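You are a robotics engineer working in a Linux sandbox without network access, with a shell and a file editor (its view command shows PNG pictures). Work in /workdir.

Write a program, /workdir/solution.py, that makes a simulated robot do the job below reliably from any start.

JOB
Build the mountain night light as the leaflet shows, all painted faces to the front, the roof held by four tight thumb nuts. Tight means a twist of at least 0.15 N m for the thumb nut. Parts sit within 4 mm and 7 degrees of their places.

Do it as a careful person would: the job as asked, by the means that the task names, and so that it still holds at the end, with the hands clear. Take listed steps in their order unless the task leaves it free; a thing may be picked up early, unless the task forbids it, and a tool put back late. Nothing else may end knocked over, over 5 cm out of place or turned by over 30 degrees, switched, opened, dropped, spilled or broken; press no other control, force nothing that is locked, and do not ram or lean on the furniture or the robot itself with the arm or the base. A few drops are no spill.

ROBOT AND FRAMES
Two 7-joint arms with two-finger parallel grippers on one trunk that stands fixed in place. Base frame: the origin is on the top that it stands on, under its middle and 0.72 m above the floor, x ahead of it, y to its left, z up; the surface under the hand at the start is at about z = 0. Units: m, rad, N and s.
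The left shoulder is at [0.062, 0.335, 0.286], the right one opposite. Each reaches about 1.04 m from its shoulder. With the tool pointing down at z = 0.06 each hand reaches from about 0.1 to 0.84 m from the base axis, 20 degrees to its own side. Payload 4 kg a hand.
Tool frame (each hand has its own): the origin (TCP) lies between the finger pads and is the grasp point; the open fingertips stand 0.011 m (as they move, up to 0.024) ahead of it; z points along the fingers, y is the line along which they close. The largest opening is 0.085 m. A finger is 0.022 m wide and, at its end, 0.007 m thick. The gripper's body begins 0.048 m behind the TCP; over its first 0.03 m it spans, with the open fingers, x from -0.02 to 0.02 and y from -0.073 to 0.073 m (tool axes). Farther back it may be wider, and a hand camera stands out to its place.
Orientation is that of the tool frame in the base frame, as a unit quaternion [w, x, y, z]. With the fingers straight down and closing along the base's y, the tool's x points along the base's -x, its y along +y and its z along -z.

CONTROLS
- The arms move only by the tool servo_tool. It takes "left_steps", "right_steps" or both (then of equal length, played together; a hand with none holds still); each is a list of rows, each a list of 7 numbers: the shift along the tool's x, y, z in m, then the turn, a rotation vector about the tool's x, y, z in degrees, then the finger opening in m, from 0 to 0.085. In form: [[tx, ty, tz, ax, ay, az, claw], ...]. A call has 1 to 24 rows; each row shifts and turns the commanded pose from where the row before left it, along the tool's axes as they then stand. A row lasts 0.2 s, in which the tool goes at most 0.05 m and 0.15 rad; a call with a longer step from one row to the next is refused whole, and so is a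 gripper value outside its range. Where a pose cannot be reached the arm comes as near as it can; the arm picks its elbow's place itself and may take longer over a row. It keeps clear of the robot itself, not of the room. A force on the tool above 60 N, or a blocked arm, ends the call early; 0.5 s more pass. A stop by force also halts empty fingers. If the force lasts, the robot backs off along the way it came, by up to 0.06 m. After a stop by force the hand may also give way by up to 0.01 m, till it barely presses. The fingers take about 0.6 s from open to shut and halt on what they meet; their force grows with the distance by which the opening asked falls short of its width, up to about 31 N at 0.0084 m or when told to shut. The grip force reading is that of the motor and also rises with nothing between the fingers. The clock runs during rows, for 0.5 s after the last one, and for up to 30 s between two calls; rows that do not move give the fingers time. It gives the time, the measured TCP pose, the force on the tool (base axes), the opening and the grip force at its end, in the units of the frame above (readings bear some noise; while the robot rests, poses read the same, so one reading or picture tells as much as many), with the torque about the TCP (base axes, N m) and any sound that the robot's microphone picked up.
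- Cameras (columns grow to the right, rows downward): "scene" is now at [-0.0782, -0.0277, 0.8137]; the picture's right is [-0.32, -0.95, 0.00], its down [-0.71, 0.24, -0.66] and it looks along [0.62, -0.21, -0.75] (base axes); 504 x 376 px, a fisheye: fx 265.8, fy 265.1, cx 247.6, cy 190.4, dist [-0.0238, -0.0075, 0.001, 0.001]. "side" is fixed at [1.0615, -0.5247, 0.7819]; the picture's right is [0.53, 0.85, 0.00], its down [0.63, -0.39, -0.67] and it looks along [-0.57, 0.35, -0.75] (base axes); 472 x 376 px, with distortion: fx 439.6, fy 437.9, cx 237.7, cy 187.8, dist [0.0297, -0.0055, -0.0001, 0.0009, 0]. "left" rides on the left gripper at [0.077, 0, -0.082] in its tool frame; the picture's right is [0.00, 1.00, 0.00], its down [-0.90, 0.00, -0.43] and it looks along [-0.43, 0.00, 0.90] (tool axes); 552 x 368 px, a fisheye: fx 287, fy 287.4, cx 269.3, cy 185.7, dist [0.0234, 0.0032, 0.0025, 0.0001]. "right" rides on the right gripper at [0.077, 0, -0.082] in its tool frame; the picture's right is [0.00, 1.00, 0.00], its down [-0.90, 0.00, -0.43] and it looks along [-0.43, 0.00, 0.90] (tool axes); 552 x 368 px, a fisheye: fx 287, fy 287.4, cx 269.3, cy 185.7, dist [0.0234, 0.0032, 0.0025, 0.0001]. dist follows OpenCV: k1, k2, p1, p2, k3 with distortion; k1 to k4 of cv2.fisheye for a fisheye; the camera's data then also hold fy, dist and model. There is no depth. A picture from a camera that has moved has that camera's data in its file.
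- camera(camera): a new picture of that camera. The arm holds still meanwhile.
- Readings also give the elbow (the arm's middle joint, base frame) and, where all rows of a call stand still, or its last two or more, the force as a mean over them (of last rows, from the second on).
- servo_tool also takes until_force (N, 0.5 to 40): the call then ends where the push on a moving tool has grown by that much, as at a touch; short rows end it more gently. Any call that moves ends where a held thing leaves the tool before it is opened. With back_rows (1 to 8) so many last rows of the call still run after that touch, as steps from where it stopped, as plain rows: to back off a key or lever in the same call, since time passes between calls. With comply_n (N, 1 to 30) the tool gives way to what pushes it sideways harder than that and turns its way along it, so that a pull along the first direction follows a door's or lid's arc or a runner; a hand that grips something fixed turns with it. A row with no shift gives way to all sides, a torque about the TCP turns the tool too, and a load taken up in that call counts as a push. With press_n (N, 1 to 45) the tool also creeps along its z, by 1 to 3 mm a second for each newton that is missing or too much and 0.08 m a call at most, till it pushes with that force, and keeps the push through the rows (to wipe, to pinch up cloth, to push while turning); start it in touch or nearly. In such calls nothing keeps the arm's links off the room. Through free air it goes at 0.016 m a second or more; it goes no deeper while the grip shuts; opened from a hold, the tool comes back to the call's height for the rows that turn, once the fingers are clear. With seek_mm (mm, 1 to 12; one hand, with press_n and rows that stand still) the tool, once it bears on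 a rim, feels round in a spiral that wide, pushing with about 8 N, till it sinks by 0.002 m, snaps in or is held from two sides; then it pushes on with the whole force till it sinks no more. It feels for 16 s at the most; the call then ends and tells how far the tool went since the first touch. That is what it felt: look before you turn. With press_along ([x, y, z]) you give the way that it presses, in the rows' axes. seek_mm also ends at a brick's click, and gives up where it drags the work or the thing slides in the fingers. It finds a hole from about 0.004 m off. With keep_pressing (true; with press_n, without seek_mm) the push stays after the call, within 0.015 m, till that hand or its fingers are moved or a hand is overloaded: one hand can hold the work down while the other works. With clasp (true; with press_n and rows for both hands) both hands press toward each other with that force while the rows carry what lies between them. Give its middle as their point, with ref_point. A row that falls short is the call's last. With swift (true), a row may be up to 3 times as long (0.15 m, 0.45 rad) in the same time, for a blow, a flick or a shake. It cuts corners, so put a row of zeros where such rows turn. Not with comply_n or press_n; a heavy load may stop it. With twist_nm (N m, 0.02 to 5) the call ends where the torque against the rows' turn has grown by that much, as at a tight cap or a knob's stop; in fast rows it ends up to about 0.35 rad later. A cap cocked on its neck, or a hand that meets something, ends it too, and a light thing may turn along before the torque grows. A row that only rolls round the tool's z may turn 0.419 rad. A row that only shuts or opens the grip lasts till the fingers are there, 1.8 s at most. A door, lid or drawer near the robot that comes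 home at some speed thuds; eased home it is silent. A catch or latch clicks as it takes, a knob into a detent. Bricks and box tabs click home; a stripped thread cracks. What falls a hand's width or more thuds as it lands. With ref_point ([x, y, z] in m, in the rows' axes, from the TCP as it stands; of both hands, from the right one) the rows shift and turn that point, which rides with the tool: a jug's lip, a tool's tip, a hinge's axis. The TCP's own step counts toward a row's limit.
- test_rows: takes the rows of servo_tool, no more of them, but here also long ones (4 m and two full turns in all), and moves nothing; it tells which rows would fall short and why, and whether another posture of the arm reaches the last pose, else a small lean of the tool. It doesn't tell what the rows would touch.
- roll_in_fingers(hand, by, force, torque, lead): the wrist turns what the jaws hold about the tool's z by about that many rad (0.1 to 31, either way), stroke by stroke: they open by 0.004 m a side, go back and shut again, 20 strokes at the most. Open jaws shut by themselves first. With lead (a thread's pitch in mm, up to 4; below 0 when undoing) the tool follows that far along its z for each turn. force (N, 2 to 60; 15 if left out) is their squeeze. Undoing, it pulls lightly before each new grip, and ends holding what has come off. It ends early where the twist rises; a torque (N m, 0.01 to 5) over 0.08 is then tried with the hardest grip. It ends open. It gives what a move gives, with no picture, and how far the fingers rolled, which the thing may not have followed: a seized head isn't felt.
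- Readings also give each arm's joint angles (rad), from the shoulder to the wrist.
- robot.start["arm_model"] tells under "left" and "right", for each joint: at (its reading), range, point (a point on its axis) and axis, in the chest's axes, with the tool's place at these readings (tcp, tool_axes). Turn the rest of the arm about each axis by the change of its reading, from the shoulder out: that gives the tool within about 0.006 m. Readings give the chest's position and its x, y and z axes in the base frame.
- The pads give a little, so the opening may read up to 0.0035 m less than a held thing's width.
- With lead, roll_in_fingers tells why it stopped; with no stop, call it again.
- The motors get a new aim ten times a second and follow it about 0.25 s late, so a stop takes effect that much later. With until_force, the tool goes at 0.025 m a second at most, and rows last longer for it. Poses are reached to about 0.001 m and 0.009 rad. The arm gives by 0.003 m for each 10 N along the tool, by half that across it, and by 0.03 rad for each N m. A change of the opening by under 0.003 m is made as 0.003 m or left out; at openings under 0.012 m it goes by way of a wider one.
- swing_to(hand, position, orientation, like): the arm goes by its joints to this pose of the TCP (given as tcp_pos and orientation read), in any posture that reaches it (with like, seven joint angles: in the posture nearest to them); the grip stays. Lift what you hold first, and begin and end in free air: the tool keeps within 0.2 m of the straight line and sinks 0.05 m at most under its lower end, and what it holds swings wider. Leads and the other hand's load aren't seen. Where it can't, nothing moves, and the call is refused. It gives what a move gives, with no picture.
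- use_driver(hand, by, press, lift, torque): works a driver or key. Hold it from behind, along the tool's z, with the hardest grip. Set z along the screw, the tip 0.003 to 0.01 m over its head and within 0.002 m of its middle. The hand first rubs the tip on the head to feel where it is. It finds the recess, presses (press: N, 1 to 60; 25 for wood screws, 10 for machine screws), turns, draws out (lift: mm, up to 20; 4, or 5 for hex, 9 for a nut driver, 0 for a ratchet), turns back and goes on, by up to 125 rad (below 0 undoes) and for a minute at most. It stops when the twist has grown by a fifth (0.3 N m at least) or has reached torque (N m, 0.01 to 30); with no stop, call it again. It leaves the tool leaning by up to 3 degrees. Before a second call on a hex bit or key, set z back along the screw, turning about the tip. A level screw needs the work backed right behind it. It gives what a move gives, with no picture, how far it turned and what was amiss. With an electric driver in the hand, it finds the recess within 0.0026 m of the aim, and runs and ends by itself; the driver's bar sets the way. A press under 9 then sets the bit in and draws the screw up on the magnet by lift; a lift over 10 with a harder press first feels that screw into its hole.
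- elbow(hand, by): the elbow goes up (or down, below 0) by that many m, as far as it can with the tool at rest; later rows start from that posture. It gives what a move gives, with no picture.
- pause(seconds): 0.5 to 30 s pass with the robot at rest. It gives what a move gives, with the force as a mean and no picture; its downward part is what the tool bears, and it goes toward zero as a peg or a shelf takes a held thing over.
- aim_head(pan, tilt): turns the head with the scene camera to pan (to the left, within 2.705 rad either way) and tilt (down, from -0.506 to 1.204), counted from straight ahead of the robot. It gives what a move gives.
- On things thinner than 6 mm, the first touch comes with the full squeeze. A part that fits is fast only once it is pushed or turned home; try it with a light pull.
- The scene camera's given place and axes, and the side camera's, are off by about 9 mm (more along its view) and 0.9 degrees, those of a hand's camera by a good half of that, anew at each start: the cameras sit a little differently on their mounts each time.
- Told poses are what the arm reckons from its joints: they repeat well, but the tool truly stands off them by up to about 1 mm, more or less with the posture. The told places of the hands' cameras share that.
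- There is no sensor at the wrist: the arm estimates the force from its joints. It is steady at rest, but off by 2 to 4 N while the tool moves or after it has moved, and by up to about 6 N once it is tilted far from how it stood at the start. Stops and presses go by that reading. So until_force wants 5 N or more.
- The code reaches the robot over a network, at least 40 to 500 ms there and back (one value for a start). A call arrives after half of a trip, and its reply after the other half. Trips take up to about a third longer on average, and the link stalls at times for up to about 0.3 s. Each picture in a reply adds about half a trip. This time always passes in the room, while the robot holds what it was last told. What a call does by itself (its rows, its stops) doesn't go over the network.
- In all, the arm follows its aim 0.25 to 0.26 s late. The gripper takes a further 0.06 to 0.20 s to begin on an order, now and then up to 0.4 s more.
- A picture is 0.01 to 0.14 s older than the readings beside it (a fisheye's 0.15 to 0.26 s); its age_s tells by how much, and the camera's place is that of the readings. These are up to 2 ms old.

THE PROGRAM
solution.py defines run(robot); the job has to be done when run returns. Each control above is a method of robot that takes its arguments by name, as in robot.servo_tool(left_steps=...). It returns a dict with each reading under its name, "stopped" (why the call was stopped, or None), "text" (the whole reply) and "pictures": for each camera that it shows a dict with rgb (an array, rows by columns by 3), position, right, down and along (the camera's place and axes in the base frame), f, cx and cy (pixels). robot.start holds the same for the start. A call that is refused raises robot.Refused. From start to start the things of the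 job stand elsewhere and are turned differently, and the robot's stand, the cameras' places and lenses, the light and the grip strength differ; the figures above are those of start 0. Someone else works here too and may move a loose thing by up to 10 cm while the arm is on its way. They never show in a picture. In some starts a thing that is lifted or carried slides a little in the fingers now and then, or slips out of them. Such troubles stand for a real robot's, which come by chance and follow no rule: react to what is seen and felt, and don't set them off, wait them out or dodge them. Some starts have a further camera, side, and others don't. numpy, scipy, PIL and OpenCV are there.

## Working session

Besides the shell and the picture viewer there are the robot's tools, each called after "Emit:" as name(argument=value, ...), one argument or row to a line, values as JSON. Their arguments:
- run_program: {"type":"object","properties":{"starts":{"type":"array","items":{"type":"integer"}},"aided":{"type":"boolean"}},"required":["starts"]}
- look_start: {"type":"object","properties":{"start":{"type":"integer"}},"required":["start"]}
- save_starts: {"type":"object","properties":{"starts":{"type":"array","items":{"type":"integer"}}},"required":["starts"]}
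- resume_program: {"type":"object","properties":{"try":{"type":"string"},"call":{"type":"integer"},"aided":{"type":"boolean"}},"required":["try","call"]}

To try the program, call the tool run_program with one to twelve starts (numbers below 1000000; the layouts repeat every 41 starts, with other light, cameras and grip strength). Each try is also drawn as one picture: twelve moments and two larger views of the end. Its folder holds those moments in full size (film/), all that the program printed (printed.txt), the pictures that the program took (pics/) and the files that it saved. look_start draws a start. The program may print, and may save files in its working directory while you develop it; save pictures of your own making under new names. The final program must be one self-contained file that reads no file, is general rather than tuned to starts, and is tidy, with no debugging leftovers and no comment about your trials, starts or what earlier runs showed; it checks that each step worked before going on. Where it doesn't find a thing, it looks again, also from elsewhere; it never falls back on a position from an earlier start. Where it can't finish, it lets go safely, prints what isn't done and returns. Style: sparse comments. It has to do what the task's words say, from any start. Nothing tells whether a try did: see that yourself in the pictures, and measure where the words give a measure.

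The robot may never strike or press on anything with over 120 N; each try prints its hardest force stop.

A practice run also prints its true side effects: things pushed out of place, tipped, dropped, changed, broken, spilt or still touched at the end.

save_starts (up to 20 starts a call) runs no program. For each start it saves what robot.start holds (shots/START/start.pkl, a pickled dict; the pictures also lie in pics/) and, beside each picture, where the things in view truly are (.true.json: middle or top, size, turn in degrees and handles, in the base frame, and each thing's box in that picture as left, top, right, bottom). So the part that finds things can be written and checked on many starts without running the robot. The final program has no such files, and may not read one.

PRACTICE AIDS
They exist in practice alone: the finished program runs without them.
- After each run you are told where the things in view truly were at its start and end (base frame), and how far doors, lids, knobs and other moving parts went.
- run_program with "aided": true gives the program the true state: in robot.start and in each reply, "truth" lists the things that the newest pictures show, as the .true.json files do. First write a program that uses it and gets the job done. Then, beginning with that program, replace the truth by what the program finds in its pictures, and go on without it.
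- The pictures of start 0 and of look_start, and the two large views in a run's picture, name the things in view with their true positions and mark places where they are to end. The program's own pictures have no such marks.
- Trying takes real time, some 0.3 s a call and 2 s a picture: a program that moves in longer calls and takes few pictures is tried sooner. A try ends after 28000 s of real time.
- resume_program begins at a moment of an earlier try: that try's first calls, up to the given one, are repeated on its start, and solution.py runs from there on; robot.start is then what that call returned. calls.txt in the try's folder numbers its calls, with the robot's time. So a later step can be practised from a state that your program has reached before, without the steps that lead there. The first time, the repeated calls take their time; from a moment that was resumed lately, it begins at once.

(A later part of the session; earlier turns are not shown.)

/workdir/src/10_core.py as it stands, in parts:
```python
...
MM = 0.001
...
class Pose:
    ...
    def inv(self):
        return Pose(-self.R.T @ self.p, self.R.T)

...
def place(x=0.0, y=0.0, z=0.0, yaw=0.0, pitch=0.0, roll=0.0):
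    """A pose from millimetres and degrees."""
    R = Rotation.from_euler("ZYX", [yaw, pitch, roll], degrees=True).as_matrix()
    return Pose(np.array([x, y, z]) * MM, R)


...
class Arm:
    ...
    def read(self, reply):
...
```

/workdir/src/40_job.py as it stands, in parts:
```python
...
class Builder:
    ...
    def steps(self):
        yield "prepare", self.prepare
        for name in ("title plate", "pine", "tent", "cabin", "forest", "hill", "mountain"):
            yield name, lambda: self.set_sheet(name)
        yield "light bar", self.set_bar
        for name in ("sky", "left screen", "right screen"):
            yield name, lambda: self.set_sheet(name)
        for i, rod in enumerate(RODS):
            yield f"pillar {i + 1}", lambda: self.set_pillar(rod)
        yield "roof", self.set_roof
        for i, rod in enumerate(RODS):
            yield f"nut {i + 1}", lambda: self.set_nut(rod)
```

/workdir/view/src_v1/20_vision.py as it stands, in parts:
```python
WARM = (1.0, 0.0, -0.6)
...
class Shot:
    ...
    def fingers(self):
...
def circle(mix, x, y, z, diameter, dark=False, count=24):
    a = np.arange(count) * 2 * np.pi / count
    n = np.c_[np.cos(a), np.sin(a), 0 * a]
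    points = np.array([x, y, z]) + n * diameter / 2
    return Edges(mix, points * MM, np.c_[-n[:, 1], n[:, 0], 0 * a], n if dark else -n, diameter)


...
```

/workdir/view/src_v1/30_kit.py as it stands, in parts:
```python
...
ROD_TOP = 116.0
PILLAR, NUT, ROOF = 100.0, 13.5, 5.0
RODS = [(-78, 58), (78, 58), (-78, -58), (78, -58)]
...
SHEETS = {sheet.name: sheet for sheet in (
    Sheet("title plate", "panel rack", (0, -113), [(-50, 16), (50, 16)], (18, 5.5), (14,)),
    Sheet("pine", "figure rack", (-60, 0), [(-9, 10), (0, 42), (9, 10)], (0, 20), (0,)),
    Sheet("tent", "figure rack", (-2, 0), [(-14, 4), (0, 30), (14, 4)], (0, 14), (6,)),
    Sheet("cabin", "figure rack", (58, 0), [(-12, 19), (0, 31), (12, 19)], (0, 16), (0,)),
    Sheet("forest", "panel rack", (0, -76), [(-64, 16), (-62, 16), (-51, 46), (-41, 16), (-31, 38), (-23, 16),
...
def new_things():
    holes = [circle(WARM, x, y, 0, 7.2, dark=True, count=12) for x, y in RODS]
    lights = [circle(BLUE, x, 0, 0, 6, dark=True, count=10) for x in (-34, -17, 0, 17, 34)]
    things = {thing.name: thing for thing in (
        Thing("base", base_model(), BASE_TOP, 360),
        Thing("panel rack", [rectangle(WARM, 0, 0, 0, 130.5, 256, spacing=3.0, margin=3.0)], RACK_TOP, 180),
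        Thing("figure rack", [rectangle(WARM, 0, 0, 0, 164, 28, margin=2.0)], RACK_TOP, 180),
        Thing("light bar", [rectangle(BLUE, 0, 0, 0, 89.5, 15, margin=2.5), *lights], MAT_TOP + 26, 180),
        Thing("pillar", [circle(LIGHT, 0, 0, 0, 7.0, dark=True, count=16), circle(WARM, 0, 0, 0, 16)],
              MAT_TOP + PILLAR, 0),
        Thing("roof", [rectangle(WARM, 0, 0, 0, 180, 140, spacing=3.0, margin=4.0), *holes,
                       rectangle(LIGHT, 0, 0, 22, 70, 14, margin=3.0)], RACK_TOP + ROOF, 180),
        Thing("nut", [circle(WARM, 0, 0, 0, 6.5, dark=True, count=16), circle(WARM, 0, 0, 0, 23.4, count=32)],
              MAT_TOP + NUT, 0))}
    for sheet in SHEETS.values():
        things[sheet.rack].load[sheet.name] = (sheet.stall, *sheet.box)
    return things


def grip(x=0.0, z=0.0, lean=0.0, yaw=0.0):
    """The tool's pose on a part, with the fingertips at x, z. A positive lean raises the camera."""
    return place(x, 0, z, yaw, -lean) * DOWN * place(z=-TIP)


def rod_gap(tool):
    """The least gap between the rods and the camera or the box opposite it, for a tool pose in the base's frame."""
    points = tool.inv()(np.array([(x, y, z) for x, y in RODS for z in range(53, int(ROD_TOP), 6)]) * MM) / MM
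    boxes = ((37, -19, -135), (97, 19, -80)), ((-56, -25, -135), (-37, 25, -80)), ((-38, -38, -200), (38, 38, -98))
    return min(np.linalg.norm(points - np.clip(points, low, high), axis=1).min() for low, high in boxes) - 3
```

View /workdir/view/a.png

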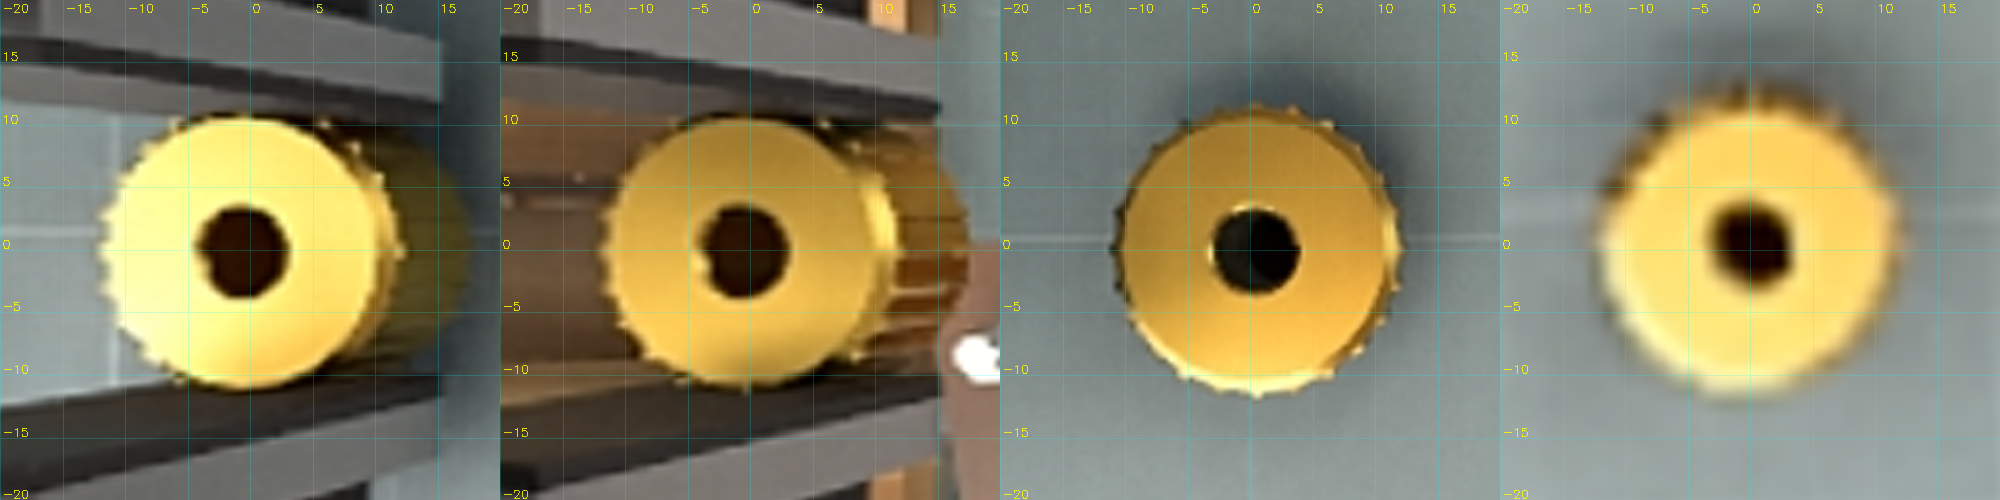

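```bash
cd /workdir && python3 - <<'EOF'
p='src/30_kit.py'; s=open(p).read()
s=s.replace("PILLAR, NUT, ROOF = 100.0, 13.5, 5.0","PILLAR, NUT, ROOF = 100.0, 14.0, 5.0")
s=s.replace('''[circle(WARM, 0, 0, 0, 6.5, dark=True, count=16), circle(WARM, 0, 0, 0, 23.4, count=32)]''','''[circle(WARM, 0, 0, 0, 6.8, dark=True, count=16), circle(WARM, 0, 0, 0, 22.4, count=32)]''')
old=s[s.index('def rod_gap'):]
new='''HAND = (((-20, -44, -80), (20, 44, -14)), ((-14, -67, -95), (14, 67, -45)), ((-38, -40, -250), (38, 40, -90)),
        ((37, -19, -135), (97, 19, -80)), ((-56, -25, -135), (-37, 25, -80)))


def gap(tool, points):
    """The least distance in millimetres between some points and the hand behind its fingers."""
    points = tool.inv()(points) / MM
    return min(np.linalg.norm(points - np.clip(points, low, high), axis=1).min() for low, high in HAND)


def post(x, y, top, radius):
    """Points on an upright cylinder."""
    return np.array([(x + radius * np.cos(a), y + radius * np.sin(a), z)
                     for a in np.arange(8) * np.pi / 4 for z in np.arange(top, 20, -8.0)]) * MM
'''
s=s.replace(old,new)
open(p,'w').write(s)
EOF
cat > /tmp/a.py <<'EOF'
exec(open('tools/vt.py').read())
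rods=np.vstack([post(x,y,116,3) for x,y in RODS])
sl=SHEETS['title plate'].slot
for l in range(6,26,2): print('title',l,[round(gap(sl*grip(x,5.5,l),rods),1) for x in (6,10,14,18,22,26,30,34,38)])
for n in ('pine','tent','cabin'):
    sh=SHEETS[n]; src=place(2,-126.8,-14)*sh.stall
    for l in (-12,-8,-4,0,4,8,12): print(n,l,round(gap(src*grip(*sh.grip,l),rods),1),round(gap(sh.slot*grip(*sh.grip,l),rods),1))
for n in ('forest','hill','mountain','sky','left screen'):
    sh=SHEETS[n]
    for yaw in (0,180): print(n,yaw,[(l,round(gap(sh.slot*grip(*sh.grip,l,yaw),rods))) for l in (-12,-8,-4,0,4,8,12,16,20,24)])
EOF
python3 /tmp/a.py | sed 's/np.float64//g'
```

```text
title 6 [(1.6), (1.2), (0.8), (0.4), (0.0), (0.0), (0.0), (0.0), (0.0)]
title 8 [(4.5), (3.9), (3.4), (2.8), (2.3), (1.7), (1.1), (0.6), (0.0)]
title 10 [(4.6), (6.8), (6.1), (5.4), (4.7), (4.0), (3.3), (2.6), (1.9)]
title 12 [(0.3), (4.2), (8.1), (8.1), (7.2), (6.4), (5.6), (4.7), (3.9)]
title 14 [(0.0), (0.0), (3.6), (7.5), (9.9), (8.9), (8.0), (7.0), (6.0)]
title 16 [(0.0), (0.0), (0.0), (2.9), (6.8), (10.6), (10.5), (9.4), (8.3)]
title 18 [(0.0), (0.0), (0.0), (0.0), (2.1), (5.9), (9.7), (11.9), (10.6)]
title 20 [(0.0), (0.0), (0.0), (0.0), (0.0), (1.1), (4.9), (8.6), (12.4)]
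title 22 [(0.0), (0.0), (0.0), (0.0), (0.0), (0.0), (0.0), (3.7), (7.4)]
title 24 [(0.0), (0.0), (0.0), (0.0), (0.0), (0.0), (0.0), (0.0), (2.3)]
pine -12 17.8 0.0
pine -8 12.9 5.5
pine -4 8.1 10.8
pine 0 3.5 8.3
pine 4 0.0 6.2
pine 8 0.0 0.0
pine 12 0.0 0.0
tent -12 29.3 0.0
tent -8 33.9 0.0
tent -4 39.9 0.0
tent 0 46.2 2.3
tent 4 39.9 7.8
tent 8 33.9 4.1
tent 12 29.3 0.0
cabin -12 0.0 0.0
cabin -8 0.0 0.7
cabin -4 0.0 3.5
cabin 0 1.9 4.3
cabin 4 6.4 7.0
cabin 8 11.3 10.1
cabin 12 16.2 13.8
forest 0 [(-12, 18), (-8, 18), (-4, 14), (0, 12), (4, 8), (8, 0), (12, 0), (16, 0), (20, 0), (24, 0)]
forest 180 [(-12, 0), (-8, 0), (-4, 8), (0, 17), (4, 18), (8, 18), (12, 20), (16, 15), (20, 12), (24, 5)]
hill 0 [(-12, 22), (-8, 27), (-4, 33), (0, 39), (4, 41), (8, 37), (12, 33), (16, 30), (20, 23), (24, 17)]
hill 180 [(-12, 34), (-8, 35), (-4, 36), (0, 34), (4, 31), (8, 27), (12, 22), (16, 18), (20, 13), (24, 6)]
mountain 0 [(-12, 30), (-8, 36), (-4, 34), (0, 31), (4, 27), (8, 22), (12, 18), (16, 13), (20, 8), (24, 3)]
mountain 180 [(-12, 18), (-8, 22), (-4, 27), (0, 31), (4, 34), (8, 37), (12, 39), (16, 33), (20, 25), (24, 18)]
sky 0 [(-12, 45), (-8, 48), (-4, 52), (0, 55), (4, 52), (8, 48), (12, 45), (16, 41), (20, 36), (24, 31)]
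sky 180 [(-12, 45), (-8, 48), (-4, 52), (0, 55), (4, 52), (8, 48), (12, 45), (16, 41), (20, 36), (24, 31)]
left screen 0 [(-12, 25), (-8, 29), (-4, 32), (0, 35), (4, 32), (8, 29), (12, 25), (16, 22), (20, 18), (24, 14)]
left screen 180 [(-12, 25), (-8, 29), (-4, 32), (0, 35), (4, 32), (8, 29), (12, 25), (16, 22), (20, 18), (24, 14)]
```

```bash
cd /workdir && cat > /tmp/a.py <<'EOF'
exec(open('tools/vt.py').read())
def crest(sh):
    o=sh.outline; o=np.vstack([[o[0,0],0],o,[o[-1,0],0]]); P=[]
    for a,b in zip(o,o[1:]):
        for s in np.linspace(0,1,int(np.linalg.norm(b-a)/2)+2):
            x,z=a+(b-a)*s; P+=[(x,-2,z),(x,2,z)]
    return np.array(P)*MM
def boss(tool,pts,half=7):
    q=tool.inv()(pts)/MM; q[:,1]=abs(q[:,1])
    B=(((-14,0,-60),(14,half+33,-11)),((-20,0,-80),(20,half+20,-20)),((-14,0,-60),(14,52,-28)),((-14,0,-95),(14,67,-45)))
    return min(np.linalg.norm(q-np.clip(q,l,h),axis=1).min() for l,h in B)
names=list(SHEETS)
order=["title plate","pine","tent","cabin","forest","hill","mountain","sky","left screen","right screen"]
for n,G in (("title plate",[(18,5.5,13,0),(-18,5.5,13,180),(-26,6,16,180),(-32,6,18,180),(-38,6.5,22,180)]),
  ("pine",[(0,20,-4,0)]),("tent",[(0,14,4,0)]),("cabin",[(0,16,6,0)]),
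  ("forest",[(x,z,l,y) for x,z in ((-21,6),(-26,8),(21,6)) for l,y in ((0,0),(0,180),(8,180),(14,180),(20,180))]),
  ("hill",[(x,z,l,y) for x,z in ((15,30),(15,22),(22,26)) for l,y in ((0,0),(0,180),(8,180),(14,180),(20,180))]),
  ("mountain",[(x,z,l,y) for x,z in ((-24,58),(-20,50),(-10,48)) for l,y in ((0,0),(0,180),(8,180),(14,180),(20,180))]),
  ("sky",[(x,z,l,y) for x,z in ((0,74),(0,66)) for l,y in ((0,0),(0,180),(8,180),(14,180),(20,180))]),
  ("left screen",[(0,z,l,y) for z in (76,66) for l,y in ((0,0),(14,0),(14,180))])):
    sh=SHEETS[n]; i=order.index(n)
    rack=[(SHEETS[m].stall)(crest(SHEETS[m])) for m in order[i+1:] if SHEETS[m].rack==sh.rack]
    base=[(SHEETS[m].slot)(crest(SHEETS[m])) for m in order[:i]]
    for g in G:
        print(n,g,'rack',round(boss(sh.stall*grip(*g),np.vstack(rack)),1) if rack else None,'seat',round(boss(sh.slot*grip(*g),np.vstack(base),6),1) if base else None, 'self',round(boss(grip(*g),crest(sh)*[1,0,1]+[0,0.03,0]),1) if 0 else '')
EOF
python3 /tmp/a.py | sed 's/np.float64//g'
```

```text
title plate (18, 5.5, 13, 0) rack 20.7 seat None self 
title plate (-18, 5.5, 13, 180) rack 8.9 seat None self 
title plate (-26, 6, 16, 180) rack 5.9 seat None self 
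title plate (-32, 6, 18, 180) rack 4.6 seat None self 
title plate (-38, 6.5, 22, 180) rack 3.5 seat None self 
pine (0, 20, -4, 0) rack 47.9 seat 38.2 self 
tent (0, 14, 4, 0) rack 48.0 seat 24.0 self 
cabin (0, 16, 6, 0) rack None seat 29.8 self 
forest (-21, 6, 0, 0) rack 5.0 seat 6.6 self 
forest (-21, 6, 0, 180) rack 5.0 seat 6.6 self 
forest (-21, 6, 8, 180) rack 1.3 seat 9.3 self 
forest (-21, 6, 14, 180) rack 0.0 seat 7.0 self 
forest (-21, 6, 20, 180) rack 0.0 seat 5.6 self 
forest (-26, 8, 0, 0) rack 5.0 seat 2.4 self 
forest (-26, 8, 0, 180) rack 5.0 seat 2.4 self 
forest (-26, 8, 8, 180) rack 5.0 seat 7.6 self 
forest (-26, 8, 14, 180) rack 1.9 seat 9.7 self 
forest (-26, 8, 20, 180) rack 0.0 seat 6.4 self 
forest (21, 6, 0, 0) rack 0.0 seat 11.4 self 
forest (21, 6, 0, 180) rack 0.0 seat 11.4 self 
forest (21, 6, 8, 180) rack 0.0 seat 8.0 self 
forest (21, 6, 14, 180) rack 0.0 seat 6.4 self 
forest (21, 6, 20, 180) rack 0.0 seat 5.3 self 
hill (15, 30, 0, 0) rack 2.3 seat 31.4 self 
hill (15, 30, 0, 180) rack 2.3 seat 31.4 self 
hill (15, 30, 8, 180) rack 1.2 seat 26.5 self 
hill (15, 30, 14, 180) rack 0.9 seat 22.8 self 
hill (15, 30, 20, 180) rack 0.9 seat 19.1 self 
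hill (15, 22, 0, 0) rack 0.0 seat 26.0 self 
hill (15, 22, 0, 180) rack 0.0 seat 26.0 self 
hill (15, 22, 8, 180) rack 0.0 seat 20.8 self 
hill (15, 22, 14, 180) rack 0.0 seat 16.8 self 
hill (15, 22, 20, 180) rack 0.0 seat 12.9 self 
hill (22, 26, 0, 0) rack 0.0 seat 23.8 self 
hill (22, 26, 0, 180) rack 0.0 seat 23.8 self 
hill (22, 26, 8, 180) rack 0.0 seat 19.3 self 
hill (22, 26, 14, 180) rack 0.0 seat 16.0 self 
hill (22, 26, 20, 180) rack 0.0 seat 12.7 self 
mountain (-24, 58, 0, 0) rack 0.0 seat 49.1 self 
mountain (-24, 58, 0, 180) rack 0.0 seat 49.1 self 
mountain (-24, 58, 8, 180) rack 0.0 seat 47.8 self 
mountain (-24, 58, 14, 180) rack 0.0 seat 44.3 self 
mountain (-24, 58, 20, 180) rack 0.0 seat 40.6 self 
mountain (-20, 50, 0, 0) rack 0.0 seat 42.8 self 
mountain (-20, 50, 0, 180) rack 0.0 seat 42.8 self 
mountain (-20, 50, 8, 180) rack 0.0 seat 38.9 self 
mountain (-20, 50, 14, 180) rack 0.0 seat 35.4 self 
mountain (-20, 50, 20, 180) rack 0.0 seat 31.7 self 
mountain (-10, 48, 0, 0) rack 0.0 seat 36.6 self 
mountain (-10, 48, 0, 180) rack 0.0 seat 36.6 self 
mountain (-10, 48, 8, 180) rack 0.0 seat 32.2 self 
mountain (-10, 48, 14, 180) rack 0.0 seat 28.7 self 
mountain (-10, 48, 20, 180) rack 0.0 seat 25.0 self 
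sky (0, 74, 0, 0) rack 11.3 seat 31.7 self 
sky (0, 74, 0, 180) rack 11.3 seat 31.7 self 
sky (0, 74, 8, 180) rack 9.0 seat 35.3 self 
sky (0, 74, 14, 180) rack 6.9 seat 37.9 self 
sky (0, 74, 20, 180) rack 4.4 seat 39.4 self 
sky (0, 66, 0, 0) rack 3.3 seat 24.4 self 
sky (0, 66, 0, 180) rack 3.3 seat 24.4 self 
sky (0, 66, 8, 180) rack 1.2 seat 28.6 self 
sky (0, 66, 14, 180) rack 0.0 seat 31.6 self 
sky (0, 66, 20, 180) rack 0.0 seat 31.4 self 
left screen (0, 76, 0, 0) rack 13.3 seat 34.4 self 
left screen (0, 76, 14, 0) rack 8.9 seat 39.0 self 
left screen (0, 76, 14, 180) rack 8.9 seat 29.9 self 
left screen (0, 66, 0, 0) rack 3.3 seat 25.7 self 
left screen (0, 66, 14, 0) rack 0.0 seat 30.8 self 
left screen (0, 66, 14, 180) rack 0.0 seat 21.4 self 
```

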